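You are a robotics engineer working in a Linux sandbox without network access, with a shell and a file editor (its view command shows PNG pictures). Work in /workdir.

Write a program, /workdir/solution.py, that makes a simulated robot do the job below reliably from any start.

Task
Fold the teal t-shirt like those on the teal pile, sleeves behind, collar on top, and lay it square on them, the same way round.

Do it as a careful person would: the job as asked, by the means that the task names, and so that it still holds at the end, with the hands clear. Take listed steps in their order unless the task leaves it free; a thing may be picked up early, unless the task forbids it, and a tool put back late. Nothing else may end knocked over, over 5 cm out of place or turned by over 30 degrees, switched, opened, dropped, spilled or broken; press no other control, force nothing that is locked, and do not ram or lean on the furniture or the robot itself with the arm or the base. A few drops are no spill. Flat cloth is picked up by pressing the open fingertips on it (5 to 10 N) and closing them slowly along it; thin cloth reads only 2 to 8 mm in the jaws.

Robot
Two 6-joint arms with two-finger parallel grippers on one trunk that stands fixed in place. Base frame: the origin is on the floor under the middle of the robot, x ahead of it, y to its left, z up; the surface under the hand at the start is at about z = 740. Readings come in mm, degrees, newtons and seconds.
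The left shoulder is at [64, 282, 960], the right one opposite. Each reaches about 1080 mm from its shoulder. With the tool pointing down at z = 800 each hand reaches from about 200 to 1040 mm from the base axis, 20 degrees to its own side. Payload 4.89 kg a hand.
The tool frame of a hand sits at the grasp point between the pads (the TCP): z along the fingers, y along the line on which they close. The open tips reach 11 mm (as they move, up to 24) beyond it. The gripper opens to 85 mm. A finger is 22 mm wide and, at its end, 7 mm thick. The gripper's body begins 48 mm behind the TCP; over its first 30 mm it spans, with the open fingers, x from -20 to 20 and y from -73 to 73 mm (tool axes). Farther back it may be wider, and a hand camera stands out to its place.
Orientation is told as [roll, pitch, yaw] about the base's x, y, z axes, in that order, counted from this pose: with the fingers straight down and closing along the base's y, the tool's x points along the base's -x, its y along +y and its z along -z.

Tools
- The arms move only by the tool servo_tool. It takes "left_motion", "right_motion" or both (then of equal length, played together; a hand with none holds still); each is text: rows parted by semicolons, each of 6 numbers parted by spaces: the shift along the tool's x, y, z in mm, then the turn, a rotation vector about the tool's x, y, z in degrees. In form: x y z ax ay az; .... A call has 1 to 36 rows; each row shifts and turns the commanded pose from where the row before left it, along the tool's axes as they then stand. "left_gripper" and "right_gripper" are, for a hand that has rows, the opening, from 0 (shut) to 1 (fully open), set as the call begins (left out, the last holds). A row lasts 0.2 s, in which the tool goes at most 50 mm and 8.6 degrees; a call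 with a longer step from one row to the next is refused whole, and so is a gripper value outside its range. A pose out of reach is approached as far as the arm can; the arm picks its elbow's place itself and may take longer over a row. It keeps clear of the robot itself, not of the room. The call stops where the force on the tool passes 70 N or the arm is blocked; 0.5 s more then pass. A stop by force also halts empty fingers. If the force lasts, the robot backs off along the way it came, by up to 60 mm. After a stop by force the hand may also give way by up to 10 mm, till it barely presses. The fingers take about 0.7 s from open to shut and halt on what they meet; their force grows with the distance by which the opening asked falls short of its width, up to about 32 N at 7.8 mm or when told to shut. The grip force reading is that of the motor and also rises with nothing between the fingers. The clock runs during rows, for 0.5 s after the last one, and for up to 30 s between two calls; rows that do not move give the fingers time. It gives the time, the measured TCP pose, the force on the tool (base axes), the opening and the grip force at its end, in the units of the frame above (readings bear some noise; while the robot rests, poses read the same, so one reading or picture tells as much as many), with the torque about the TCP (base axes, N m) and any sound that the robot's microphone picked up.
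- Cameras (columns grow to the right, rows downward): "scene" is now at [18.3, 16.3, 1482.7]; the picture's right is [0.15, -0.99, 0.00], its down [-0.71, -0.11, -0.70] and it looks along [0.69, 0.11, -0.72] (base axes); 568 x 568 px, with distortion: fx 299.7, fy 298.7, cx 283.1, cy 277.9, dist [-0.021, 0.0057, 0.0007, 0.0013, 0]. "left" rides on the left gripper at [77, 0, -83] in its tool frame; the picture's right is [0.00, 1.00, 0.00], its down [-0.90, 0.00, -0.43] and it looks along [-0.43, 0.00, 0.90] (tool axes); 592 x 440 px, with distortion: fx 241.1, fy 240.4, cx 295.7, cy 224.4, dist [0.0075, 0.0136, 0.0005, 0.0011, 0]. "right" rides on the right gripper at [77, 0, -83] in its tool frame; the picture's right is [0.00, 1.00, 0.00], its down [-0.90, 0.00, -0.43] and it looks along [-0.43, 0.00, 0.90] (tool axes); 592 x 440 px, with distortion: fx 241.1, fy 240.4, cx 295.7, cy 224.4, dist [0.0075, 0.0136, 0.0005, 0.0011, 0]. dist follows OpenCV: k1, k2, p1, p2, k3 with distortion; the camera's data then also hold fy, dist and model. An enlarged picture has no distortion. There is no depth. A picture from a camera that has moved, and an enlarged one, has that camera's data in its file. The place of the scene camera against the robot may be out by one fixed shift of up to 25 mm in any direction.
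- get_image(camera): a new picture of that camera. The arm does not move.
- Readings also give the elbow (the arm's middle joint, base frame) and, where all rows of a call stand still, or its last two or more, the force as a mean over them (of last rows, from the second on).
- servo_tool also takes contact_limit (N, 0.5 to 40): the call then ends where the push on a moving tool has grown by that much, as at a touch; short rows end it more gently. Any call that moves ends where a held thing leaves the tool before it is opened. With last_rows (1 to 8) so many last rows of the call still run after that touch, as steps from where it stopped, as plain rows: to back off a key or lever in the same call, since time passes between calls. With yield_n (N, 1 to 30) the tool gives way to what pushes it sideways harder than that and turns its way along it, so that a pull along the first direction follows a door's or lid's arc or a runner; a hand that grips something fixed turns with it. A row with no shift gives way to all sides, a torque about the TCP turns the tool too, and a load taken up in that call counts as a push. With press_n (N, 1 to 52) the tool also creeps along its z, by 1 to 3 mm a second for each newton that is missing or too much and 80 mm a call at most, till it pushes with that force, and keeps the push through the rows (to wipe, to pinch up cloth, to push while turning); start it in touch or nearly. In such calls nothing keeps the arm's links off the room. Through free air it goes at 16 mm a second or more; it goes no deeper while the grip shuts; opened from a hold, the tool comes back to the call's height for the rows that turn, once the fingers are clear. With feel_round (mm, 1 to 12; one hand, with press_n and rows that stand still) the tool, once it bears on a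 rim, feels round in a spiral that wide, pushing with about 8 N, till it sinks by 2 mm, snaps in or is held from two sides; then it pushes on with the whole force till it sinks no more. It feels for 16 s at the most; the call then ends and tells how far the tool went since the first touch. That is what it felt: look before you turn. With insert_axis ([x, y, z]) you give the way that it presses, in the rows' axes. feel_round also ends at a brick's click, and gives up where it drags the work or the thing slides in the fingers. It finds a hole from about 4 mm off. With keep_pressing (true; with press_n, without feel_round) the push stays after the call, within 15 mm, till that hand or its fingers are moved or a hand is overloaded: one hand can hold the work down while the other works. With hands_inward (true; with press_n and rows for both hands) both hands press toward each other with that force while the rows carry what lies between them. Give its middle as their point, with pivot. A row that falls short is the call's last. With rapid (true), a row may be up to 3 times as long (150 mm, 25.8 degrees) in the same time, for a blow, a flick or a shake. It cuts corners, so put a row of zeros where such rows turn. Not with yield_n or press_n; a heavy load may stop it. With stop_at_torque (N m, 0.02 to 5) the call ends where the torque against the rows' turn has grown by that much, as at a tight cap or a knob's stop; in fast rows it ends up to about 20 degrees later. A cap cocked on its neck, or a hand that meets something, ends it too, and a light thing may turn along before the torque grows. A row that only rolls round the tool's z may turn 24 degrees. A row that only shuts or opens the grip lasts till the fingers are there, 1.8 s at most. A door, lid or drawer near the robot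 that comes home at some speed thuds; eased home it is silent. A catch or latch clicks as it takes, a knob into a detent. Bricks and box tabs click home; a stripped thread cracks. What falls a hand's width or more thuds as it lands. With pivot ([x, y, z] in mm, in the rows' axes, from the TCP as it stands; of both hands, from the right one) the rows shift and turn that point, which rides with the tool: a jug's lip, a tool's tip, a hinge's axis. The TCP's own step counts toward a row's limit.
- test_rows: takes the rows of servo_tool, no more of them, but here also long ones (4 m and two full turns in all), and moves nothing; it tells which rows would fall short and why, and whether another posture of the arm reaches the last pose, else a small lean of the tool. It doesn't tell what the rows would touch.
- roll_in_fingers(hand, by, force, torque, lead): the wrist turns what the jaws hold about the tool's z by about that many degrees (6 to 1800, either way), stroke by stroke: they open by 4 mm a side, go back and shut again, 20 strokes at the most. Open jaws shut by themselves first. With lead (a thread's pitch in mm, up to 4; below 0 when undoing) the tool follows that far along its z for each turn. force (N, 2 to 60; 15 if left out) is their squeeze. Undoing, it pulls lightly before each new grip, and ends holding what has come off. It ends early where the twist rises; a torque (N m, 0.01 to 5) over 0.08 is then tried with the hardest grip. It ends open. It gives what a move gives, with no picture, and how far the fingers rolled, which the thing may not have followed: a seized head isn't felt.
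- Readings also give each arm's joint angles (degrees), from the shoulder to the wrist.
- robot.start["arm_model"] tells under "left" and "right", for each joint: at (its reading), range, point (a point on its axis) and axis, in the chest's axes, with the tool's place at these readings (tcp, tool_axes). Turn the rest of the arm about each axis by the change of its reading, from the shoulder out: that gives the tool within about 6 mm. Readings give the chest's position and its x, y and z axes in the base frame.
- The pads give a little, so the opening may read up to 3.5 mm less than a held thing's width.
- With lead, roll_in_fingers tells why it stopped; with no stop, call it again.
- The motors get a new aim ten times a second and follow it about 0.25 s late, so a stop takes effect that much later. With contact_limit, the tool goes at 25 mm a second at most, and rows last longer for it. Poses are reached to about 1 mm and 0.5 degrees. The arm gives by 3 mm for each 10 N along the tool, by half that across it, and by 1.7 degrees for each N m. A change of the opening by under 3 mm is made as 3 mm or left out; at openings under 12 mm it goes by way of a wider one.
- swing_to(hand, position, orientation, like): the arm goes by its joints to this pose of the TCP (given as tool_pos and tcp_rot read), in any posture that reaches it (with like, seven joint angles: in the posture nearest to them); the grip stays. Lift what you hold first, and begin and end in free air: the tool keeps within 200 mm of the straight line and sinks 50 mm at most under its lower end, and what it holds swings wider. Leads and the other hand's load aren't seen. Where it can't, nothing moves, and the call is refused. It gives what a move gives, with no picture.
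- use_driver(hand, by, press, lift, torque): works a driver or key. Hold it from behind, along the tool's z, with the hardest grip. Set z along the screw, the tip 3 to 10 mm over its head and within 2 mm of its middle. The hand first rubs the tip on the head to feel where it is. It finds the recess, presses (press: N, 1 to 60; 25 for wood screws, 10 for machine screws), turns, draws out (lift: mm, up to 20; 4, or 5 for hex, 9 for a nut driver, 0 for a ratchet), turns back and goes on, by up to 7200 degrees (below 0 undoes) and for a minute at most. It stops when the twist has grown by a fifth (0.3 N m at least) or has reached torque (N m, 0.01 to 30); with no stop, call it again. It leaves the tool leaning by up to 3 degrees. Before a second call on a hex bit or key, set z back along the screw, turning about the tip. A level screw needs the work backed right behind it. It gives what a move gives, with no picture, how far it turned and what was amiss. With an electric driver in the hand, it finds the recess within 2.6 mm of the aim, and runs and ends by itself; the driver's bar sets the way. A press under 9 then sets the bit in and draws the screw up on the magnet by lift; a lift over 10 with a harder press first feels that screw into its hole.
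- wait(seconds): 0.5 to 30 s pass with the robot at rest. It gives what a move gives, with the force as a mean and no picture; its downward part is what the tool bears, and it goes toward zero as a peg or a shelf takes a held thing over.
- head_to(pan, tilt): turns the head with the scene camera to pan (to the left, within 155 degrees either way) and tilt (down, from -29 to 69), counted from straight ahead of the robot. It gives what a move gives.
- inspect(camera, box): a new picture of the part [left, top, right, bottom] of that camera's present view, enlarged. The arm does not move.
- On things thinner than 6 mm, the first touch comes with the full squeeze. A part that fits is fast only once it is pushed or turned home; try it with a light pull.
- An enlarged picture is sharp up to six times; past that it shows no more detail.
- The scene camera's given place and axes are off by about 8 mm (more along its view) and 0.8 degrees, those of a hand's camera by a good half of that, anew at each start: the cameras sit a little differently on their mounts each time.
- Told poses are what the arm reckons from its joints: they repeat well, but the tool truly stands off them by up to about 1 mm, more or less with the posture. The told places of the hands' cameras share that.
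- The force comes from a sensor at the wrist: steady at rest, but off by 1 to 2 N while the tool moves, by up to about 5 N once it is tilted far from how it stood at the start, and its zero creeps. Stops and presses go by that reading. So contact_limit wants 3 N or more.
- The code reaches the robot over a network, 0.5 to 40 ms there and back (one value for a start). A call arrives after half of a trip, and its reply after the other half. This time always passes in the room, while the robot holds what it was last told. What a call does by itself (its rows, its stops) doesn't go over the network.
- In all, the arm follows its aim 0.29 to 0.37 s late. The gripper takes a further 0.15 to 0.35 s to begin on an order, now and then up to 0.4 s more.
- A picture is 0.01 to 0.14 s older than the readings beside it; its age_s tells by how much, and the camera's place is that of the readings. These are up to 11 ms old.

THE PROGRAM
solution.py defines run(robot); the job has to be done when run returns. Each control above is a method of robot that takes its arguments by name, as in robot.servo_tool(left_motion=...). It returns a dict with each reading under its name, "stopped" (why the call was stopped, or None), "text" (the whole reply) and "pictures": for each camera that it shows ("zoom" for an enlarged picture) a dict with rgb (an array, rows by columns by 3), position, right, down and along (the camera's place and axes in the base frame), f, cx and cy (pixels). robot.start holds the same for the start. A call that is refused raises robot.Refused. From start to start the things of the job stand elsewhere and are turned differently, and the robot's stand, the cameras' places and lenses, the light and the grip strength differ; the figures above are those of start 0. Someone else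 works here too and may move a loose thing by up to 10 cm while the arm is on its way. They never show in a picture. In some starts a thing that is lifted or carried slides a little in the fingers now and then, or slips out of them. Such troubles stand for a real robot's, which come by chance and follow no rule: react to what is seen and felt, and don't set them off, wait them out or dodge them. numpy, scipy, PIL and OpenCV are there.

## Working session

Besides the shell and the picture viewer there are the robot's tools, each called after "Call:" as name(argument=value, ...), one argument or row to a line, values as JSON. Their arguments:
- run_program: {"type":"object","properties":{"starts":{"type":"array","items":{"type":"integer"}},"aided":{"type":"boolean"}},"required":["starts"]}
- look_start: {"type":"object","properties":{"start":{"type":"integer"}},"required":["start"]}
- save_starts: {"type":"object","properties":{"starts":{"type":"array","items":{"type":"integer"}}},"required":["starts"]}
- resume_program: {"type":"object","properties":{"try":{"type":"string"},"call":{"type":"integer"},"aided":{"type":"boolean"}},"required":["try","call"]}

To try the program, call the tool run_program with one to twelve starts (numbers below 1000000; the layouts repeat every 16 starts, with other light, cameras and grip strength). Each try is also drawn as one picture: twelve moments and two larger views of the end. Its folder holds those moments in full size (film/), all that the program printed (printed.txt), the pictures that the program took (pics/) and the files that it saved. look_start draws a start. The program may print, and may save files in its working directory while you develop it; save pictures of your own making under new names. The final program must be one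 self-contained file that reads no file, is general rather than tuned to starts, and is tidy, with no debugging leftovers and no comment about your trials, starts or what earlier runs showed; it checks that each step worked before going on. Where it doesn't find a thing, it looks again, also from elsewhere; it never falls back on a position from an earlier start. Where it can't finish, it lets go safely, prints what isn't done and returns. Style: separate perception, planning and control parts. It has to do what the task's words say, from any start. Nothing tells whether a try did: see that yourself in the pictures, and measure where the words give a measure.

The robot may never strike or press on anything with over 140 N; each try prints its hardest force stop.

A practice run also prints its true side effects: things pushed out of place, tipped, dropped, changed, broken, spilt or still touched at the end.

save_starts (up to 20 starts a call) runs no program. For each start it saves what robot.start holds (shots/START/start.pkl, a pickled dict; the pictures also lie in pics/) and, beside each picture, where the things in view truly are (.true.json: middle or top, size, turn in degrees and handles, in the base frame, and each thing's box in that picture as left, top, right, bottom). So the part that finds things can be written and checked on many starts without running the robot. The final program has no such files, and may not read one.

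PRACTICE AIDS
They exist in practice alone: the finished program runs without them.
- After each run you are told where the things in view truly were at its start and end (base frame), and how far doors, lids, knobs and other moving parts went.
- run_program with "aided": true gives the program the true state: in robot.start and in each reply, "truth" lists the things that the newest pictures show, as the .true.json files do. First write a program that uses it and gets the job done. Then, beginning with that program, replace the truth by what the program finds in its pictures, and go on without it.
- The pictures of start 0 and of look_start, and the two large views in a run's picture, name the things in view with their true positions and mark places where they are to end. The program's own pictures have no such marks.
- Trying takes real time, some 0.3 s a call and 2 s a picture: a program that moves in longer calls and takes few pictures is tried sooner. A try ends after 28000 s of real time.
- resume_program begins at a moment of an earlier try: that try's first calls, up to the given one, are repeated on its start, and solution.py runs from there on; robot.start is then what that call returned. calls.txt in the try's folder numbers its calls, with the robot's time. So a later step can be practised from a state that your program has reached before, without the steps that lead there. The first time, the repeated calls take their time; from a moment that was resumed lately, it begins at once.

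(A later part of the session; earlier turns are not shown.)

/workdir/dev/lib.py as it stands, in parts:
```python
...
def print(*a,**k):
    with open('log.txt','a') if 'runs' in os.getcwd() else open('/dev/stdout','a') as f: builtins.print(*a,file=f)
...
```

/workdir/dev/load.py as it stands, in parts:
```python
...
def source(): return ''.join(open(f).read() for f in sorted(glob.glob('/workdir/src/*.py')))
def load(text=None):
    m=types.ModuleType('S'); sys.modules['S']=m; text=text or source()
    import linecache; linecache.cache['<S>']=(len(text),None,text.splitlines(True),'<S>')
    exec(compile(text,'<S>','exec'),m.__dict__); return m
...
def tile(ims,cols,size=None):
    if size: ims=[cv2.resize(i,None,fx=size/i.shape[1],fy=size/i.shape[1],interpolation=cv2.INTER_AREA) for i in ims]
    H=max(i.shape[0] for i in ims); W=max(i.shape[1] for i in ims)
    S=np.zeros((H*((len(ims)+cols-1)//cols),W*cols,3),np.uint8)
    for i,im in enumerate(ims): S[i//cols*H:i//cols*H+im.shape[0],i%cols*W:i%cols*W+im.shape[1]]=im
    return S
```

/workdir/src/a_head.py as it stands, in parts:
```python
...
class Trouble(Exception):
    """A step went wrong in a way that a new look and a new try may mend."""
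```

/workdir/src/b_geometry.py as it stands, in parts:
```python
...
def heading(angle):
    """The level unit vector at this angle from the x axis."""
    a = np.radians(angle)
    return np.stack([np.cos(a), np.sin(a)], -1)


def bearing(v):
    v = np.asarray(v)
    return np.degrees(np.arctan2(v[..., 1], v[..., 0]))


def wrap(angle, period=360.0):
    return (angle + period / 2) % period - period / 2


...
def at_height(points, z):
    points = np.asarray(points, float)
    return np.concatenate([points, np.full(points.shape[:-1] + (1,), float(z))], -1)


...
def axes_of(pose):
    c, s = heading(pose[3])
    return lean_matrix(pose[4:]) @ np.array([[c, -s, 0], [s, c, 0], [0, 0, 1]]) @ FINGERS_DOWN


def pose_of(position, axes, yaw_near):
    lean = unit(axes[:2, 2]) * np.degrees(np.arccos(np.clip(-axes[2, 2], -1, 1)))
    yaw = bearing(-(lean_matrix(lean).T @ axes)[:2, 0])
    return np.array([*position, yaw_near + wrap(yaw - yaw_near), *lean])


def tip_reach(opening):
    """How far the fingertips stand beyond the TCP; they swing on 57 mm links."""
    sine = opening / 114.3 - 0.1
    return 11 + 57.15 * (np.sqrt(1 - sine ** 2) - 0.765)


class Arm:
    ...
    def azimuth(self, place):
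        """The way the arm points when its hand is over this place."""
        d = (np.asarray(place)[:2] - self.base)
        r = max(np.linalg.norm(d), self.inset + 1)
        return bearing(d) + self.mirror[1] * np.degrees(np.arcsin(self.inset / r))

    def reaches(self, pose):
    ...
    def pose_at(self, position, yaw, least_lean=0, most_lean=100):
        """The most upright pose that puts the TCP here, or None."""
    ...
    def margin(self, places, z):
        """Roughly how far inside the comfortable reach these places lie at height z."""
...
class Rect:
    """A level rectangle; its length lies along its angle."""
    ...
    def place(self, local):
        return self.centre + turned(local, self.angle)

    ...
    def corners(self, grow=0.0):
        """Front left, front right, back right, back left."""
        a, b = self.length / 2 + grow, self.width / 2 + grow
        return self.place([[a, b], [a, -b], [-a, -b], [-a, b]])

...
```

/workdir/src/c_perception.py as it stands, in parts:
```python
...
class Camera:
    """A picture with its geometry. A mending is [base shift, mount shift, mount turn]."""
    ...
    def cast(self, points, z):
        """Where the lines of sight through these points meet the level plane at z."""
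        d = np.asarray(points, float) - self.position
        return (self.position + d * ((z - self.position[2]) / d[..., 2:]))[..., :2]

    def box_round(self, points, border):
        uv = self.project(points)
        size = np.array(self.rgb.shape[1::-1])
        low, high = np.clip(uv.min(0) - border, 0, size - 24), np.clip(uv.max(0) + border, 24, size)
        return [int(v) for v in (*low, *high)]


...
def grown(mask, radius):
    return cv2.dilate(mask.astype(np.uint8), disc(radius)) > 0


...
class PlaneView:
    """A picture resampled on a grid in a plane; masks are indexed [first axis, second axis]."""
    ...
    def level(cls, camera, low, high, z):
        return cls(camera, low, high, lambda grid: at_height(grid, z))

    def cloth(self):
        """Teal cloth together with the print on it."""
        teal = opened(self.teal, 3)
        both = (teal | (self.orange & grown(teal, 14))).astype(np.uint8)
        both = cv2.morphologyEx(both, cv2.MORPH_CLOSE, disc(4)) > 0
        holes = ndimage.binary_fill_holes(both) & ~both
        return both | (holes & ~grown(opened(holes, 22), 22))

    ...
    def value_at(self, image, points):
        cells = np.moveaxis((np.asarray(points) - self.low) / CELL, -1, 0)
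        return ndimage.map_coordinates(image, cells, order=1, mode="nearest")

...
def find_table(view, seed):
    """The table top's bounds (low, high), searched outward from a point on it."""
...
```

```bash
cd /workdir; cat > src/f_control.py <<'E'
# ----------------------------------------------------------------------------------------
# Control
# ----------------------------------------------------------------------------------------
# A path is a list of legs; a leg is (mm a row, {hand: pose}). A leg without poses is a pause.

STILL = (SLOW, {})
MOST_ROWS = 36


def rows_between(poses):
    """The text of the rows that lead through these poses, one after the other."""
    rows = []
    for a, b in zip(poses, poses[1:]):
        back = axes_of(a).T
        turn = Rotation.from_matrix(back @ axes_of(b)).as_rotvec(degrees=True)
        rows.append(" ".join(f"{v:.2f}" for v in (*(back @ (b[:3] - a[:3])), *turn)))
    return ";".join(rows)


def row_poses(starts, path):
    """Each hand's pose at the start and after every row, and whether a row needs the rapid mode."""
    poses = {hand: [pose] for hand, pose in starts.items()}
    rapid = False
    for step, targets in path:
        changes = {hand: targets.get(hand, way[-1]) - way[-1] for hand, way in poses.items()}
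        shift = max(np.linalg.norm(c[:3]) for c in changes.values())
        turn = max(np.linalg.norm(c[3:]) for c in changes.values())
        count = max(1, int(np.ceil(max(shift / step, turn / (8.2 * max(1.0, step / 50))))))
        rapid |= shift / count > 49.5 or turn / count > 8.3
        for hand, way in poses.items():
            way.extend(way[-1] + changes[hand] * np.arange(1, count + 1)[:, None] / count)
    return poses, bool(rapid)


class Body:
    """The robot's arms, fingers and head."""

    def __init__(self, robot):
        self.robot = robot
        self.readings = robot.start
        chest = np.array(robot.start["chest position"])
        self.arms = {hand: Arm(hand, robot.start["arm_model"][hand], chest) for hand in HANDS}
        self.eye = np.array(robot.start["pictures"]["scene"]["position"])
        self.mending = None

    def pose(self, hand):
        position = np.array(self.readings[f"{hand}_tool_pos"])
        turn = Rotation.from_euler("xyz", self.readings[f"{hand}_tcp_rot"], degrees=True)
        return pose_of(position, turn.as_matrix() @ FINGERS_DOWN, self.arms[hand].azimuth(position))

    def force(self, hand):
        return np.array(self.readings.get(f"{hand}_mean force", self.readings[f"{hand}_contact_force"]))

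    def opening(self, hand):
        return self.readings[f"{hand}_gripper_width"]

    def holds(self, hand):
        return 0.8 < self.opening(hand) < 20

    def follow(self, path, openings=None, hands=(), **options):
        """Run a path. Unless a touch is awaited, it has to arrive."""
        openings = openings or {}
        hands = [h for h in HANDS if h in hands or h in openings or any(h in leg[1] for leg in path)]
        poses, rapid = row_poses({hand: self.pose(hand) for hand in hands}, path)
        if rapid:
            options["rapid"] = True
        grips = {f"{hand}_gripper": width / FULL_OPENING for hand, width in openings.items()}
        for first in range(0, len(poses[hands[0]]) - 1, MOST_ROWS):
            motions = {f"{h}_motion": rows_between(poses[h][first:first + MOST_ROWS + 1]) for h in hands}
            try:
                self.readings = self.robot.servo_tool(**motions, **grips, **options)
            except self.robot.Refused as refusal:
                raise Trouble(f"a move was refused: {refusal}") from refusal
            if self.readings["stopped"]:
                if "contact_limit" in options:
                    return
                raise Trouble(self.readings["stopped"])
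            grips = {}
        if "press_n" not in options:
            for hand in hands:
                if np.linalg.norm(self.pose(hand)[:3] - poses[hand][-1][:3]) > 25:
                    raise Trouble(f"the {hand} hand fell short")

    def withdraw(self, safe_z, homes=LOOKOUT):
        """Raise both hands straight up and take them out of the camera's way."""
        up = {h: raised(self.pose(h), max(0.0, safe_z - self.pose(h)[2])) for h in HANDS}
        self.follow([(CARRY, up), (FAST, homes)])

    def touch(self, hand):
        """Lower the shut fingers till they meet something, and tell its height."""
        self.follow([(LAY, {hand: raised(self.pose(hand), -60)})], contact_limit=4)
        if not self.readings["stopped"]:
            raise Trouble("the fingers met nothing")
        return self.pose(hand)[2] - tip_reach(0)

    def look_at(self, point):
        d = np.asarray(point) - self.eye
        tilt = np.degrees(np.arctan2(-d[2], np.hypot(d[0], d[1])))
        aim = np.array([bearing(d), np.clip(tilt, -25, 65)])
        if np.abs(aim - self.readings["head pan, tilt"]).max() > 2:
            self.readings = self.robot.head_to(pan=float(aim[0]), tilt=float(aim[1]))

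    def picture(self):
        return Camera(self.robot.get_image(camera="scene")["pictures"]["scene"], self.mending)

    def close_up(self, wide, points, border):
        """An enlarged picture of the part of the wide one that holds these points."""
        box = wide.box_round(points, border)
        return Camera(self.robot.inspect(camera="scene", box=box)["pictures"]["zoom"], self.mending)


E
cat > src/e_planning.py <<'E'
# ----------------------------------------------------------------------------------------
# Planning
# ----------------------------------------------------------------------------------------

FAST, CARRY, LAY, SLOW = 130.0, 80.0, 48.0, 20.0
FULL_OPENING = 85.0
LOOKOUT = {hand: np.array([500.0, SIDE[hand] * 350, 1180, 0, 0, 0]) for hand in HANDS}
ASIDE = {hand: np.array([380.0, SIDE[hand] * 560, 1150, 0, 0, 0]) for hand in HANDS}


def raised(pose, by):
    return pose + [0, 0, by, 0, 0, 0]


def plan_sightings(arms, view, table, z):
    """Pairs of poses, one for each hand, whose fingertips show against the bare table."""
    low, high = table
    bare = view.seen & ~grown(view.cloth(), 90)
    places = view.grid[::20, ::20][bare[::20, ::20]]
    places = places[np.all((places > low + 80) & (places < high - 80), axis=1)]
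    behind = view.camera.cast(at_height(places, z + 45), z)
    places = places[(view.value_at(bare.astype(np.float32), behind) > 0.9) & np.all(behind < high - 60, axis=1)]
    usable = {h: places[(arms[h].margin(places, z) > 0) & (np.linalg.norm(places - arms[h].base, axis=1) < 880)]
              for h in HANDS}
    pairs, taken = [], np.array([places.mean(0)])
    for _ in range(3):
        pair = {}
        for hand in HANDS[::-1]:
            free = usable[hand][usable[hand][:, 1] > pair["right"][1] + 280] if pair else usable[hand]
            free = free if pair else free[free[:, 1] < usable["left"][:, 1].max() - 300]
            if len(free):
                spot = free[np.argmax(np.linalg.norm(free[:, None] - taken, axis=2).min(1))]
                taken = np.vstack([taken, spot])
                across = bearing(spot - view.camera.position[:2]) + 90 * SIDE[hand]
                pair[hand] = np.array([*spot, z + 40 + tip_reach(0), across, 0, 0])
        pairs.append(pair)
    return pairs


E
cat > dev/rec.py <<'E'
"""recording proxy for development runs"""
import os,time,pickle,builtins,traceback,numpy as np
def startno():
    try: return int(os.getcwd().split('start')[-1].split('_')[0])
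    except ValueError: return int(os.environ.get('START',0))
def log(*a):
    with open('log.txt','a') as f: builtins.print(*a,file=f)
class TimeUp(BaseException): pass
class Rec:
    def __init__(s,robot,limit=1e9):
        s._r=robot; s.start=robot.start; s.Refused=robot.Refused; s.t0=time.time(); s.n=0; s.limit=limit
        s.truth=robot.start.get('truth'); s.f=open('rec.pkl','wb'); pickle.dump(('start',{},dict(robot.start)),s.f); s.clock=robot.start.get('clock')
    def note(s,tag,**k): pickle.dump(('note:'+tag,k,None),s.f); s.f.flush()
    def __getattr__(s,name):
        def call(**k):
            if time.time()-s.t0>s.limit: raise TimeUp()
            t=time.time()
            try: r=getattr(s._r,name)(**k)
            except s.Refused as e:
                log('REFUSED',name,e); pickle.dump((name,k,{'refused':str(e)}),s.f); raise
            s.n+=1; pickle.dump((name,k,dict(r)),s.f); s.f.flush()
            if r.get('truth'): s.truth=r['truth']
            s.clock=r.get('clock',s.clock)
            m='#%d %s %.0f/%.0f t=%s'%(s.n,name[:5],time.time()-t,time.time()-s.t0,r.get('clock',''))
            if name=='servo_tool':
                m+=' '+','.join(o for o in k if not o.startswith(('left','right','rapid')))
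                for h in('left','right'):
                    if h+'_motion' in k: m+=' |%s%s%s F%s w%.1f g%.0f'%(h[0].upper(),np.round(r[h+'_tool_pos']).astype(int).tolist(),np.round(r[h+'_tcp_rot']).astype(int).tolist(),np.round(r.get(h+'_mean force',r[h+'_contact_force']),1).tolist(),r[h+'_gripper_width'],r[h+'_finger_force'])
                m=m.replace(', ',',')
            if r.get('stopped'): m+=' STOP '+r['stopped'][:90]
            log(m); return r
        return call
def read(d):
    out=[]
    with open(d+'/rec.pkl','rb') as f:
        while 1:
            try: out.append(pickle.load(f))
            except (EOFError,pickle.UnpicklingError): return out
E
cat > dev/exp_survey.py <<'E'

import sys; sys.path.insert(0,'/workdir/dev')
import rec
def run(robot):
    R=rec.Rec(robot); body=Body(R); no=rec.startno()
    tr=R.truth
    body.follow([(FAST,LOOKOUT)],{h:0 for h in HANDS})
    body.look_at([760,0,740])
    cam=body.picture(); z=740.
    view=PlaneView.level(cam,(150,-1100),(1350,1200),z)
    heap=[t for t in tr if t['name']=='teal t-shirt'][0]
    table=find_table(view,np.array(heap['centre'][:2]))
    rec.log(table)
    sight=[]
    for i,pair in enumerate(plan_sightings(body.arms,view,table,z)):
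        up={h:raised(body.pose(h),max(0,1000-body.pose(h)[2])) for h in HANDS}
        high={**ASIDE,**{h:raised(p,200) for h,p in pair.items()}}
        body.follow([(FAST,up),(FAST,high),(CARRY,pair),STILL])
        body.look_at(np.mean([p[:3] for p in pair.values()],0))
        wide=body.picture()
        for h in pair:
            p=body.pose(h); tip=p[:3]+tip_reach(0)*axes_of(p)[:,2]
            c=body.close_up(wide,tip+np.array([[0,0,0.]]),45); R.note('sight',pose=p,picture=c.picture)
        if i==0:
            for h in pair: rec.log('touch',h,body.touch(h))
    body.withdraw(1000)
    pile=[t for t in R.truth+tr if t['name'].startswith('folded')][0]; c=np.array(pile['centre'])
    body.look_at(c); wide=body.picture()
    pile=[t for t in R.truth if t['name'].startswith('folded')]; R.note('piletruth',pile=pile); pile=max(pile,key=lambda t:t['centre'][2]); c=np.array(pile['centre'])
    rect=Rect(c[:2],pile['yaw']+90,372,286)
    body.close_up(wide,at_height(rect.corners(40),760),5)
    arm=body.arms['right']
    body.follow([(FAST,{'right':arm.pose_at([c[0]+0,c[1],1100],0)}),STILL],{'right':85}); R.get_image(camera='right')
    body.follow([(FAST,{'right':arm.pose_at([c[0],c[1],835],0)}),STILL],{'right':0})
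    rec.log('pile top',body.touch('right'))
    body.follow([STILL],hands=['right'],press_n=15); rec.log('pressed',body.pose('right')[2]-tip_reach(0))
    body.follow([(CARRY,{'right':raised(body.pose('right'),120)})])
    def push(side,dist):
        p0=rect.place([0,side*(143+35)]); d=-side*heading(rect.angle+90); p1=p0+d*(35-11+dist)
        yaw=wrap(rect.angle+90,180)
        if yaw<0: yaw+=180
        yaw=rect.angle+90
        P=lambda p,zz: arm.pose_at([*p,zz],yaw)
        body.follow([(FAST,{'right':P(p0,950)}),(LAY,{'right':P(p0,746+11)}),STILL],{'right':85})
        for f in (0.5,1):
            body.follow([(SLOW*0.5,{'right':P(p0+(p1-p0)*f,757)})])
        body.follow([(SLOW,{'right':P(p1-15*d,757)}),(CARRY,{'right':P(p1-15*d,950)})])
        rect.centre=rect.centre+d*dist
    try:
        push(-1,45) if no%2 else push(1,70)
    except Trouble as e: rec.log('trouble',e)
    body.withdraw(1000); wide=body.picture(); body.close_up(wide,at_height(rect.corners(40),760),5)
    rec.log([(t['centre'],t.get('yaw')) for t in R.truth])
E
cat > dev/build.py <<'E'
import sys; sys.path.insert(0,'/workdir/dev')
from load import source
t=source().rstrip('\n')+'\n'
if len(sys.argv)>1: t+='\n'+open(sys.argv[1]).read()
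open('/workdir/solution.py','w').write(t); compile(t,'s','exec'); print(len(t.splitlines()),'lines')
E
python3 dev/build.py dev/exp_survey.py
python3 - <<'E'
import sys; sys.path.insert(0,'/workdir/dev')
from load import *
import json
S=load()
for n in range(16):
    s=pickle.load(open(f'/workdir/shots/{n}/start.pkl','rb')); tr=json.load(open(f'/workdir/shots/{n}/pics/000_scene.true.json'))['things']
    class R: start=s
    b=S.Body(R); cam=S.Camera(s['pictures']['scene']); v=S.PlaneView.level(cam,(150,-1100),(1350,1200),740)
    t=S.find_table(v,np.array(tr[0]['centre'][:2])); ps=S.plan_sightings(b.arms,v,t,740)
    print(n,[{h[0]:(p[:2].astype(int).tolist(),int(p[3]),b.arms[h].reaches(p) and b.arms[h].reaches(S.raised(p,200))) for h,p in q.items()} for q in ps])
E
```

```text
625 lines
0 [{'r': ([870, -700], -130, True), 'l': ([390, -220], 57, True)}, {'r': ([870, -220], -105, True), 'l': ([390, 580], 146, True)}, {'r': ([390, 140], -71, True), 'l': ([870, 580], 123, True)}]
1 [{'r': ([350, -660], -152, True), 'l': ([350, -140], 65, True)}, {'r': ([870, -260], -107, True), 'l': ([350, 660], 151, True)}, {'r': ([870, -660], -128, True), 'l': ([870, 660], 126, True)}]
2 [{'r': ([550, -820], -147, True), 'l': ([550, -300], 61, False)}, {'r': ([910, -380], -112, True), 'l': ([550, 460], 132, True)}, {'r': ([550, 60], -82, True), 'l': ([910, 460], 118, True)}]
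3 [{'r': ([510, -900], -150, True), 'l': ([510, 380], 129, True)}, {'r': ([910, -340], -108, True), 'l': ([910, 380], 114, True)}, {'r': ([790, -860], -136, True), 'l': ([510, 60], 100, True)}]
4 [{'r': ([510, -900], -151, True), 'l': ([510, 420], 131, True)}, {'r': ([510, -260], -117, True), 'l': ([910, 340], 111, True)}, {'r': ([510, 100], -77, True), 'l': ([710, 420], 122, True)}]
5 [{'r': ([590, -900], -145, True), 'l': ([590, 420], 128, True)}, {'r': ([590, 60], -79, True), 'l': ([910, 380], 115, True)}, {'r': ([830, -780], -131, True), 'l': ([790, 180], 105, True)}]
6 [{'r': ([550, -820], -147, True), 'l': ([510, 500], 135, True)}, {'r': ([510, -220], -114, True), 'l': ([910, 420], 115, True)}, {'r': ([870, -700], -129, True), 'l': ([510, 180], 110, True)}]
7 [{'r': ([510, -700], -144, True), 'l': ([510, -180], 70, True)}, {'r': ([910, -220], -103, False), 'l': ([510, 580], 140, True)}, {'r': ([510, 180], -68, True), 'l': ([910, 580], 123, False)}]
8 [{'r': ([550, -300], -119, True), 'l': ([550, 540], 135, True)}, {'r': ([910, -260], -106, False), 'l': ([910, 500], 119, True)}, {'r': ([550, 220], -67, True), 'l': ([750, 540], 126, True)}]
9 [{'r': ([790, -460], -122, True), 'l': ([270, 740], 158, True)}, {'r': ([390, -420], -139, True), 'l': ([790, 740], 131, True)}, {'r': ([790, -60], -97, True), 'l': ([510, 580], 136, True)}]
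10 [{'r': ([830, -380], -117, True), 'l': ([310, 1060], 162, True)}, {'r': ([350, -260], -131, True), 'l': ([750, 940], 139, False)}, {'r': ([750, 60], -89, True), 'l': ([310, 700], 154, True)}]
11 [{'r': ([510, -300], -122, True), 'l': ([510, 500], 134, True)}, {'r': ([910, -380], -113, True), 'l': ([910, 460], 116, True)}, {'r': ([510, 180], -71, True), 'l': ([710, 500], 125, True)}]
12 [{'r': ([390, -780], -154, True), 'l': ([390, 500], 144, True)}, {'r': ([870, -460], -118, True), 'l': ([870, 500], 120, True)}, {'r': ([390, -260], -125, True), 'l': ([390, 180], 116, True)}]
13 [{'r': ([550, -940], -150, True), 'l': ([550, 380], 126, True)}, {'r': ([550, 20], -86, True), 'l': ([910, 340], 111, True)}, {'r': ([550, -300], -118, True), 'l': ([790, 100], 98, True)}]
14 [{'r': ([870, -540], -123, True), 'l': ([350, 740], 155, True)}, {'r': ([350, -60], -104, True), 'l': ([870, 740], 130, False)}, {'r': ([870, -100], -98, False), 'l': ([350, 340], 133, True)}]
15 [{'r': ([390, -740], -153, True), 'l': ([390, 580], 147, True)}, {'r': ([910, -620], -124, False), 'l': ([910, 580], 123, False)}, {'r': ([390, -220], -119, True), 'l': ([390, 260], 126, True)}]
```

```bash
cd /workdir; python3 - <<'E'
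import re
p='src/e_planning.py'; t=open(p).read()
a=t.index('def plan_sightings'); 
t=t[:a]+'''def plan_sightings(arms, view, table, z):
    """Pairs of poses, one for each hand, whose fingertips show against the bare table."""
    low, high = table
    green = view.colour[..., 1]
    top = view.seen & np.all((view.grid > low) & (view.grid < high), axis=-1)
    bare = ~grown(~top | (green < 0.7 * np.median(green[top])), 70)
    places = view.grid[::20, ::20][bare[::20, ::20]]
    behind = view.camera.cast(at_height(places, z + 45), z)
    places = places[view.value_at(bare.astype(np.float32), behind) > 0.9]
    usable = {}
    for hand in HANDS:
        distance = np.linalg.norm(places - arms[hand].base, axis=1)
        usable[hand] = places[(distance > 380) & (distance < 820) & (np.abs(places[:, 1]) < 720)]
    pairs, taken = [], np.array([places.mean(0)])
    for _ in range(3):
        pair, limit = {}, usable["left"][:, 1].max(initial=-1000) - 300
        for hand in HANDS[::-1]:
            free = usable[hand][SIDE[hand] * (usable[hand][:, 1] - limit) > 0]
            if len(free):
                spot = free[np.argmax(np.linalg.norm(free[:, None] - taken, axis=2).min(1))]
                taken, limit = np.vstack([taken, spot]), spot[1] + 290
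                across = bearing(spot - view.camera.position[:2]) + 90 * SIDE[hand]
                pair[hand] = np.array([*spot, z + 40 + tip_reach(0), across, 0, 0])
        pairs.append(pair)
    return pairs


'''
open(p,'w').write(t)
E
python3 dev/build.py dev/exp_survey.py
python3 - <<'E'
import sys; sys.path.insert(0,'/workdir/dev')
from load import *
import json
S=load()
for n in range(16):
    s=pickle.load(open(f'/workdir/shots/{n}/start.pkl','rb')); tr=json.load(open(f'/workdir/shots/{n}/pics/000_scene.true.json'))['things']
    class R: start=s
    b=S.Body(R); cam=S.Camera(s['pictures']['scene']); v=S.PlaneView.level(cam,(150,-1100),(1350,1200),740)
    t=S.find_table(v,np.array(tr[0]['centre'][:2])); ps=S.plan_sightings(b.arms,v,t,740)
    print(n,*[' '.join('%s%s%s'%(h[0],p[:2].astype(int).tolist(),'' if b.arms[h].reaches(p) and b.arms[h].reaches(S.raised(p,200)) else '!!') for h,p in q.items()) for q in ps],sep=' | ')
E
```

```text
627 lines
0 | r[830, -660] l[390, -220] | r[830, -220] l[430, 580] | r[390, 100] l[870, 540]
1 | r[430, -660] l[350, -180] | r[870, -300] l[390, 620] | r[830, -660] l[830, 620]
2 | r[870, -380] l[550, 460] | r[550, -220] l[870, 420] | r[550, 140] l[710, 460]
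3 | r[470, 60] l[870, 380] | r[590, -60] l[510, 380] | r[830, -140] l[670, 220]
4 | r[470, -380] l[510, 420] | r[470, 20] l[870, 340] | r[510, -180] l[630, 220]
5 | r[590, -700] l[590, 380] | r[590, -300] l[870, 300] | r[590, 60] l[750, 380]
6 | r[510, -660] l[510, 460] | r[510, -260] l[870, 340] | r[830, -700] l[510, 140]
7 | r[470, -300] l[470, 580] | r[830, -180] l[790, 500] | r[470, -20] l[470, 300]
8 | r[550, -300] l[550, 540] | r[870, -300] l[870, 460] | r[550, 220] l[710, 540]
9 | r[790, -420] l[430, 700] | r[270, 60] l[790, 580] | r[750, -60] l[510, 500]
10 | r[790, -380] l[790, 700] | r[430, -260] l[430, 540] | r[270, 220] l[550, 700]
11 | r[510, -340] l[510, 500] | r[870, -300] l[870, 420] | r[510, 180] l[710, 500]
12 | r[830, -700] l[830, 500] | r[790, -300] l[470, 420] | r[390, -220] l[390, 180]
13 | r[550, -340] l[590, 340] | r[550, 20] l[870, 340] | r[550, -180] l[750, 140]
14 | r[830, -540] l[350, 700] | r[350, -100] l[790, 700] | r[470, -460] l[670, -100]
15 | r[830, -700] l[430, 580] | r[390, -220] l[830, 500] | r[430, -620] l[430, 300]
```

Call:
run_program(
  starts=[0,1,2,3,4,5,7,9,10,13,14,15],
  aided=true,
)

```text
start 0: the program ran to its end; ended at 46 s after 37 calls; force stops 0; side effects: staff pile was pushed out of place; picture: runs/007_start0/film.png
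truly, at the start (base frame, mm): teal t-shirt middle [597.0, -36.0, 781.0], its own corners (two of the hem, then the upper outer ends) [[460.0, 6.0, 742.0], [596.0, -17.0, 741.0], [512.0, -114.0, 743.0], [526.0, 42.0, 741.0]], the middle of its top edge [737.0, -44.0, 749.0], 13% lying open; folded teal t-shirt middle [565.0, -487.0, 769.0], turned -86.0 degrees; folded teal t-shirt middle [568.0, -480.0, 749.0], turned -89.0 degrees
truly, at the end (base frame, mm): teal t-shirt middle [597.0, -36.0, 781.0], its own corners (two of the hem, then the upper outer ends) [[460.0, 6.0, 742.0], [596.0, -17.0, 741.0], [512.0, -114.0, 743.0], [526.0, 42.0, 741.0]], the middle of its top edge [737.0, -44.0, 749.0], 13% lying open

start 1: the program ran to its end; ended at 41 s after 37 calls; force stops 1, the hardest at 70 N; side effects: none; picture: runs/007_start1/film.png
truly, at the start (base frame, mm): teal t-shirt middle [447.0, 52.0, 781.0], its own corners (two of the hem, then the upper outer ends) [[306.0, 73.0, 742.0], [444.0, 70.0, 741.0], [375.0, -38.0, 743.0], [366.0, 119.0, 741.0]], the middle of its top edge [587.0, 66.0, 749.0], 13% lying open; folded teal t-shirt middle [575.0, -436.0, 769.0], turned -100.0 degrees; folded teal t-shirt middle [579.0, -433.0, 749.0], turned -102.0 degrees
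truly, at the end (base frame, mm): teal t-shirt middle [447.0, 52.0, 781.0], its own corners (two of the hem, then the upper outer ends) [[306.0, 73.0, 742.0], [444.0, 70.0, 741.0], [375.0, -38.0, 743.0], [366.0, 119.0, 741.0]], the middle of its top edge [587.0, 66.0, 749.0], 13% lying open; folded teal t-shirt middle [580.0, -392.0, 769.0], turned -98.0 degrees; folded teal t-shirt middle [583.0, -397.0, 749.0], turned -100.0 degrees

start 2: the program crashed; ended at 23 s after 21 calls; force stops 0; side effects: none; picture: runs/007_start2/film.png
truly, at the start (base frame, mm): teal t-shirt middle [765.0, -89.0, 781.0], its own corners (two of the hem, then the upper outer ends) [[640.0, -19.0, 742.0], [769.0, -70.0, 741.0], [666.0, -148.0, 743.0], [712.0, 2.0, 741.0]], the middle of its top edge [901.0, -125.0, 749.0], 13% lying open
truly, at the end (base frame, mm): teal t-shirt middle [765.0, -89.0, 781.0], its own corners (two of the hem, then the upper outer ends) [[640.0, -19.0, 742.0], [769.0, -70.0, 741.0], [666.0, -148.0, 743.0], [712.0, 2.0, 741.0]], the middle of its top edge [901.0, -125.0, 749.0], 13% lying open
Traceback (most recent call last):
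  File "solution.py", line 601, in run
    pile=[t for t in R.truth+tr if t['name'].startswith('folded')][0]; c=np.array(pile['centre'])
         ~~~~~~~~~~~~~~~~~~~~~~~~~~~~~~~~~~~~~~~~~~~~~~~~~~~~~~~~~^^^
IndexError: list index out of range

start 3: the program crashed; ended at 26 s after 23 calls; force stops 0; side effects: none; picture: runs/007_start3/film.png
truly, at the start (base frame, mm): teal t-shirt middle [625.0, -256.0, 781.0], its own corners (two of the hem, then the upper outer ends) [[491.0, -208.0, 742.0], [626.0, -237.0, 741.0], [537.0, -330.0, 743.0], [559.0, -175.0, 741.0]], the middle of its top edge [765.0, -270.0, 749.0], 13% lying open; folded teal t-shirt middle [710.0, -571.0, 769.0], turned -91.0 degrees; folded teal t-shirt middle [715.0, -569.0, 749.0], turned -94.0 degrees
truly, at the end (base frame, mm): teal t-shirt middle [625.0, -256.0, 781.0], its own corners (two of the hem, then the upper outer ends) [[491.0, -208.0, 742.0], [626.0, -237.0, 741.0], [537.0, -330.0, 743.0], [559.0, -175.0, 741.0]], the middle of its top edge [765.0, -270.0, 749.0], 13% lying open
Traceback (most recent call last):
  File "solution.py", line 603, in run
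    pile=[t for t in R.truth if t['name'].startswith('folded')]; R.note('piletruth',pile=pile); pile=max(pile,key=lambda t:t['centre'][2]); c=np.array(pile['centre'])
                                                                                                     ~~~^^^^^^^^^^^^^^^^^^^^^^^^^^^^^^^^^^
ValueError: max() iterable argument is empty

start 4: the program crashed; ended at 25 s after 23 calls; force stops 0; side effects: none; picture: runs/007_start4/film.png
truly, at the start (base frame, mm): teal t-shirt middle [707.0, -156.0, 781.0], its own corners (two of the hem, then the upper outer ends) [[599.0, -61.0, 742.0], [715.0, -139.0, 741.0], [597.0, -192.0, 743.0], [675.0, -56.0, 741.0]], the middle of its top edge [832.0, -220.0, 749.0], 13% lying open; folded teal t-shirt middle [714.0, -523.0, 769.0], turned -110.0 degrees; folded teal t-shirt middle [717.0, -511.0, 749.0], turned -112.0 degrees
truly, at the end (base frame, mm): teal t-shirt middle [707.0, -156.0, 781.0], its own corners (two of the hem, then the upper outer ends) [[599.0, -61.0, 742.0], [715.0, -139.0, 741.0], [597.0, -192.0, 743.0], [675.0, -56.0, 741.0]], the middle of its top edge [832.0, -220.0, 749.0], 13% lying open
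Traceback (most recent call last):
  File "solution.py", line 603, in run
    pile=[t for t in R.truth if t['name'].startswith('folded')]; R.note('piletruth',pile=pile); pile=max(pile,key=lambda t:t['centre'][2]); c=np.array(pile['centre'])
                                                                                                     ~~~^^^^^^^^^^^^^^^^^^^^^^^^^^^^^^^^^^
ValueError: max() iterable argument is empty

start 5: the program crashed; ended at 23 s after 21 calls; force stops 0; side effects: none; picture: runs/007_start5/film.png
truly, at the start (base frame, mm): teal t-shirt middle [731.0, -188.0, 781.0], its own corners (two of the hem, then the upper outer ends) [[589.0, -203.0, 742.0], [724.0, -171.0, 741.0], [684.0, -293.0, 743.0], [636.0, -144.0, 741.0]], the middle of its top edge [863.0, -139.0, 749.0], 13% lying open
truly, at the end (base frame, mm): teal t-shirt middle [731.0, -188.0, 781.0], its own corners (two of the hem, then the upper outer ends) [[589.0, -203.0, 742.0], [724.0, -171.0, 741.0], [684.0, -293.0, 743.0], [636.0, -144.0, 741.0]], the middle of its top edge [863.0, -139.0, 749.0], 13% lying open
Traceback (most recent call last):
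  File "solution.py", line 601, in run
    pile=[t for t in R.truth+tr if t['name'].startswith('folded')][0]; c=np.array(pile['centre'])
         ~~~~~~~~~~~~~~~~~~~~~~~~~~~~~~~~~~~~~~~~~~~~~~~~~~~~~~~~~^^^
IndexError: list index out of range

start 7: the program crashed; ended at 26 s after 23 calls; force stops 0; side effects: none; picture: runs/007_start7/film.png
truly, at the start (base frame, mm): teal t-shirt middle [690.0, 13.0, 781.0], its own corners (two of the hem, then the upper outer ends) [[550.0, 43.0, 742.0], [688.0, 31.0, 741.0], [612.0, -72.0, 743.0], [613.0, 84.0, 741.0]], the middle of its top edge [830.0, 18.0, 749.0], 13% lying open; folded teal t-shirt middle [721.0, -487.0, 769.0], turned -92.0 degrees; folded teal t-shirt middle [726.0, -486.0, 749.0], turned -94.0 degrees
truly, at the end (base frame, mm): teal t-shirt middle [690.0, 13.0, 781.0], its own corners (two of the hem, then the upper outer ends) [[550.0, 43.0, 742.0], [688.0, 31.0, 741.0], [612.0, -72.0, 743.0], [613.0, 84.0, 741.0]], the middle of its top edge [830.0, 18.0, 749.0], 13% lying open
Traceback (most recent call last):
  File "solution.py", line 603, in run
    pile=[t for t in R.truth if t['name'].startswith('folded')]; R.note('piletruth',pile=pile); pile=max(pile,key=lambda t:t['centre'][2]); c=np.array(pile['centre'])
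                                                                                                     ~~~^^^^^^^^^^^^^^^^^^^^^^^^^^^^^^^^^^
ValueError: max() iterable argument is empty

start 9: the program crashed; ended at 26 s after 23 calls; force stops 0; side effects: none; picture: runs/007_start9/film.png
truly, at the start (base frame, mm): teal t-shirt middle [440.0, 232.0, 781.0], its own corners (two of the hem, then the upper outer ends) [[298.0, 217.0, 742.0], [433.0, 249.0, 741.0], [393.0, 127.0, 743.0], [345.0, 276.0, 741.0]], the middle of its top edge [572.0, 280.0, 749.0], 13% lying open; folded teal t-shirt middle [480.0, -151.0, 769.0], turned -84.0 degrees; folded teal t-shirt middle [483.0, -141.0, 749.0], turned -86.0 degrees
truly, at the end (base frame, mm): teal t-shirt middle [440.0, 232.0, 781.0], its own corners (two of the hem, then the upper outer ends) [[298.0, 217.0, 742.0], [433.0, 249.0, 741.0], [393.0, 127.0, 743.0], [345.0, 276.0, 741.0]], the middle of its top edge [572.0, 280.0, 749.0], 13% lying open
Traceback (most recent call last):
  File "solution.py", line 603, in run
    pile=[t for t in R.truth if t['name'].startswith('folded')]; R.note('piletruth',pile=pile); pile=max(pile,key=lambda t:t['centre'][2]); c=np.array(pile['centre'])
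                                                                                                     ~~~^^^^^^^^^^^^^^^^^^^^^^^^^^^^^^^^^^
ValueError: max() iterable argument is empty

start 10: the program crashed; ended at 20 s after 16 calls; force stops 0; side effects: none; picture: runs/007_start10/film.png
truly, at the start (base frame, mm): teal t-shirt middle [509.0, 290.0, 781.0], its own corners (two of the hem, then the upper outer ends) [[369.0, 317.0, 742.0], [507.0, 309.0, 741.0], [433.0, 203.0, 743.0], [431.0, 360.0, 741.0]], the middle of its top edge [650.0, 297.0, 749.0], 13% lying open; folded teal t-shirt middle [428.0, -34.0, 769.0], turned -97.0 degrees; folded teal t-shirt middle [432.0, -34.0, 749.0], turned -100.0 degrees
truly, at the end (base frame, mm): teal t-shirt middle [509.0, 290.0, 781.0], its own corners (two of the hem, then the upper outer ends) [[369.0, 317.0, 742.0], [507.0, 309.0, 741.0], [433.0, 203.0, 743.0], [431.0, 360.0, 741.0]], the middle of its top edge [650.0, 297.0, 749.0], 13% lying open; folded teal t-shirt middle [428.0, -34.0, 769.0], turned -97.0 degrees; folded teal t-shirt middle [432.0, -34.0, 749.0], turned -100.0 degrees
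Traceback (most recent call last):
  File "solution.py", line 592, in run
    body.follow([(FAST,up),(FAST,high),(CARRY,pair),STILL])
    ~~~~~~~~~~~^^^^^^^^^^^^^^^^^^^^^^^^^^^^^^^^^^^^^^^^^^^^
  File "solution.py", line 546, in follow
    raise Trouble(f"the {hand} hand fell short")
<run_path>.Trouble: the left hand fell short

start 13: the program crashed; ended at 25 s after 23 calls; force stops 1, the hardest at 70 N; side effects: none; picture: runs/007_start13/film.png
truly, at the start (base frame, mm): teal t-shirt middle [773.0, -189.0, 781.0], its own corners (two of the hem, then the upper outer ends) [[632.0, -164.0, 742.0], [771.0, -170.0, 741.0], [698.0, -277.0, 743.0], [694.0, -120.0, 741.0]], the middle of its top edge [913.0, -179.0, 749.0], 13% lying open; folded teal t-shirt middle [689.0, -567.0, 769.0], turned -91.0 degrees; folded teal t-shirt middle [694.0, -565.0, 749.0], turned -93.0 degrees
truly, at the end (base frame, mm): teal t-shirt middle [773.0, -189.0, 781.0], its own corners (two of the hem, then the upper outer ends) [[632.0, -164.0, 742.0], [771.0, -170.0, 741.0], [698.0, -277.0, 743.0], [694.0, -120.0, 741.0]], the middle of its top edge [913.0, -179.0, 749.0], 13% lying open
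Traceback (most recent call last):
  File "solution.py", line 603, in run
    pile=[t for t in R.truth if t['name'].startswith('folded')]; R.note('piletruth',pile=pile); pile=max(pile,key=lambda t:t['centre'][2]); c=np.array(pile['centre'])
                                                                                                     ~~~^^^^^^^^^^^^^^^^^^^^^^^^^^^^^^^^^^
ValueError: max() iterable argument is empty

start 14: the program ran to its end; ended at 44 s after 37 calls; force stops 0; side effects: staff pile was pushed out of place; picture: runs/007_start14/film.png
truly, at the start (base frame, mm): teal t-shirt middle [541.0, 169.0, 781.0], its own corners (two of the hem, then the upper outer ends) [[415.0, 236.0, 742.0], [544.0, 187.0, 741.0], [443.0, 108.0, 743.0], [486.0, 259.0, 741.0]], the middle of its top edge [678.0, 136.0, 749.0], 13% lying open; folded teal t-shirt middle [470.0, -336.0, 769.0], turned -84.0 degrees; folded teal t-shirt middle [473.0, -326.0, 749.0], turned -86.0 degrees
truly, at the end (base frame, mm): teal t-shirt middle [541.0, 169.0, 781.0], its own corners (two of the hem, then the upper outer ends) [[415.0, 236.0, 742.0], [544.0, 187.0, 741.0], [443.0, 108.0, 743.0], [486.0, 259.0, 741.0]], the middle of its top edge [678.0, 136.0, 749.0], 13% lying open; folded teal t-shirt middle [481.0, -409.0, 769.0], turned -83.0 degrees; folded teal t-shirt middle [483.0, -398.0, 749.0], turned -85.0 degrees

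start 15: the program ran to its end; ended at 44 s after 37 calls; force stops 0; side effects: none; picture: runs/007_start15/film.png
truly, at the start (base frame, mm): teal t-shirt middle [618.0, 24.0, 781.0], its own corners (two of the hem, then the upper outer ends) [[484.0, 74.0, 742.0], [619.0, 43.0, 741.0], [529.0, -49.0, 743.0], [552.0, 106.0, 741.0]], the middle of its top edge [758.0, 9.0, 749.0], 13% lying open; folded teal t-shirt middle [617.0, -415.0, 769.0], turned -69.0 degrees; folded teal t-shirt middle [616.0, -414.0, 749.0], turned -72.0 degrees
truly, at the end (base frame, mm): teal t-shirt middle [618.0, 24.0, 781.0], its own corners (two of the hem, then the upper outer ends) [[484.0, 74.0, 742.0], [619.0, 43.0, 741.0], [529.0, -49.0, 743.0], [552.0, 106.0, 741.0]], the middle of its top edge [758.0, 9.0, 749.0], 13% lying open; folded teal t-shirt middle [597.0, -374.0, 769.0], turned -68.0 degrees; folded teal t-shirt middle [598.0, -381.0, 749.0], turned -70.0 degrees
```

```bash
cd /workdir; grep -v "inspe\|get_i" runs/007_start1/log.txt | cut -c1-210; echo; grep -v "inspe\|get_i" runs/007_start13/log.txt | cut -c1-210 | head -12; echo; tail -5 runs/007_start10/log.txt | cut -c1-220; grep -h "^touch\|pile top\|pressed" runs/007*/log.txt | tr '\n' ';'
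```

```text
#1 servo 1/1 t=1.2  |L[500,349,1179][0,0,0] F[-0.8,-0.1,-0.1] w0.0 g33 |R[500,-350,1179][0,0,0] F[0.2,0.0,-0.3] w0.0 g24
#2 head_ 1/2 t=2.3
(array([ 250., -778.]), array([1016.,  766.]))
#4 servo 4/7 t=6.0  |L[390,621,805][0,0,150] F[0.5,-0.2,-0.1] w0.0 g33 |R[388,-661,806][0,0,-151] F[-0.1,-0.5,0.0] w0.0 g24
#5 head_ 1/8 t=7.2
#9 servo 2/13 t=9.9 contact_limit |R[389,-661,764][0,0,-151] F[-0.2,-0.8,1.0] w0.0 g25 STOP stopped in row 2 (right hand): the force on the tool changed by as much as was asked; the 
touch right 740.0562179693567
#10 servo 2/15 t=12.5 contact_limit |L[390,621,764][0,0,150] F[0.0,-0.3,0.6] w0.0 g0 STOP stopped in row 2 (left hand): the force on the tool passed its limit at 70 N (the readings
touch left 739.7562179693566
#11 servo 4/19 t=15.5  |L[830,620,804][0,0,128] F[0.6,-1.5,0.6] w0.0 g0 |R[870,-300,804][0,0,-109] F[0.4,-0.4,-0.1] w0.0 g25
#12 head_ 1/20 t=16.7
#16 servo 2/25 t=19.5  |L[590,460,804][0,0,129] F[-0.6,-0.2,-0.1] w0.0 g0 |R[389,-179,802][0,0,-116] F[-0.2,-0.4,-0.3] w0.0 g24
#17 head_ 1/26 t=20.7
#21 servo 3/32 t=23.6  |L[500,350,1180][0,0,0] F[-0.1,-0.1,0.1] w0.0 g0 |R[501,-349,1180][0,0,0] F[-0.1,-0.2,-0.8] w0.0 g24
#22 head_ 1/33 t=25.2
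#25 servo 1/37 t=26.5  |R[575,-436,1100][0,0,0] F[0.0,-0.4,-0.1] w85.2 g0
#27 servo 1/40 t=28.0  |R[575,-435,835][0,0,0] F[-0.3,0.1,0.0] w0.0 g25
#28 servo 3/43 t=30.6 contact_limit |R[574,-435,800][0,0,0] F[-0.4,0.2,4.3] w0.0 g34 STOP stopped in row 2 (right hand): the force on the tool changed by as much as was asked; the 
pile top 776.2562179693566
#29 servo 2/45 t=31.4 press_n |R[574,-435,800][0,0,0] F[-3.3,1.3,8.5] w0.0 g35
pressed 775.5562179693567
#30 servo 2/47 t=32.5  |R[574,-435,916][0,0,0] F[-0.2,-0.7,-1.0] w0.0 g25
#31 servo 2/49 t=35.2  |R[545,-612,758][0,0,80] F[0.1,-0.8,-0.2] w85.2 g0
#32 servo 1/50 t=36.7  |R[550,-577,757][0,0,80] F[0.2,-2.4,1.0] w85.2 g1
#33 servo 3/53 t=38.2  |R[556,-544,757][0,0,80] F[-0.5,-1.8,-0.1] w85.2 g0
#34 servo 1/54 t=39.7  |R[554,-557,949][0,0,80] F[-0.4,0.1,-0.5] w85.2 g0
#35 servo 1/56 t=41.4  |L[500,350,1180][0,0,0] F[-0.2,-0.3,-0.2] w0.0 g0 |R[499,-351,1180][0,0,0] F[-0.1,-0.6,-0.7] w85.2 g0
[([447.0, 52.0, 781.0], None), ([580.0, -392.0, 769.0], -98.0), ([583.0, -397.0, 749.0], -100.0)]

#1 servo 2/2 t=2.3  |L[500,350,1180][0,0,0] F[-0.1,-0.2,0.2] w0.0 g32 |R[500,-351,1180][0,0,0] F[-0.1,-0.6,-0.6] w0.0 g22
#2 head_ 1/3 t=3.4
(array([  454., -1032.]), array([1202.,  466.]))
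#4 servo 5/10 t=7.7  |L[551,340,804][0,0,122] F[-0.1,-0.1,0.4] w0.0 g32 |R[550,-340,804][0,0,-123] F[-0.1,-0.2,-0.4] w0.0 g22
#5 head_ 1/11 t=8.8
#9 servo 2/16 t=11.3 contact_limit |R[550,-340,764][0,0,-122] F[0.0,-0.4,0.2] w0.0 g0 STOP stopped in row 2 (right hand): the force on the tool passed its limit at 70 N (the reading
touch right 739.9562179693567
#10 servo 3/19 t=14.1 contact_limit |L[551,340,764][0,0,122] F[-0.2,0.3,0.8] w0.0 g33 STOP stopped in row 2 (left hand): the force on the tool changed by as much as was asked; the c
touch left 739.8562179693566
#11 servo 3/22 t=16.6  |L[870,339,804][0,0,112] F[-0.2,0.7,0.0] w0.0 g33 |R[550,20,804][0,0,-88] F[0.2,0.3,-0.1] w0.0 g0
#12 head_ 1/23 t=17.8
#16 servo 2/28 t=20.2  |L[710,180,804][0,0,105] F[-0.7,0.0,0.7] w0.0 g32 |R[550,-140,805][0,0,-105] F[0.3,-0.3,-0.4] w0.0 g0

#12 head_ 1/26 t=18.2
#13 get_i 1/27 t=
#14 inspe 1/28 t=
#15 inspe 1/29 t=
#16 servo 3/31 t=20.5  |L[576,657,1004][0,0,140] F[0.2,0.5,0.1] w0.0 g34 |R[286,245,1004][0,0,-47] F[0.3,0.4,-0.2] w0.0 g23
touch right 739.8562179693566;touch left 739.8562179693566;pile top 776.3562179693566;pressed 775.4562179693567;touch right 740.0562179693567;touch left 739.7562179693566;pile top 776.2562179693566;pressed 775.5562179693567;touch right 740.6562179693566;touch left 739.7562179693566;touch right 739.9562179693567;touch left 739.8562179693566;touch right 739.2562179693566;touch left 740.0562179693567;pile top 775.4562179693567;pressed 774.6562179693566;touch right 739.9562179693567;touch left 739.8562179693566;pile top 777.3562179693566;pressed 775.7562179693566;touch right 740.5562179693567;touch left 739.7562179693566;touch right 740.2562179693566;touch left 739.1562179693566;touch right 739.3562179693566;touch left 739.9562179693567;touch right 739.4562179693567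;touch left 739.5562179693567;touch right 740.2562179693566;touch left 739.7562179693566;touch right 739.8562179693566;touch left 739.8562179693566;
```

```bash
cd /workdir; python3 - <<'E'
import sys; sys.path.insert(0,'/workdir/dev')
from load import *
import rec
ims=[]
for n in (1,14,15):
    L=rec.read(f'runs/007_start{n}')
    pics=[(name,list(r['pictures'].values())[0]) for name,k,r in L if name in('inspect','get_image')]
    for name,p in pics[-6:]:
        if name=='inspect' or p['rgb'].shape[1]==592: ims.append(p['rgb'][...,::-1])
    ims.append(pics[-6][1]['rgb'][...,::-1]) if 0 else None
    ims.append([p for nm,p in pics if nm=='get_image'][-3]['rgb'][...,::-1])
cv2.imwrite('/tmp/a.png',tile(ims,5,380))
E
```

```text
(no output)
```

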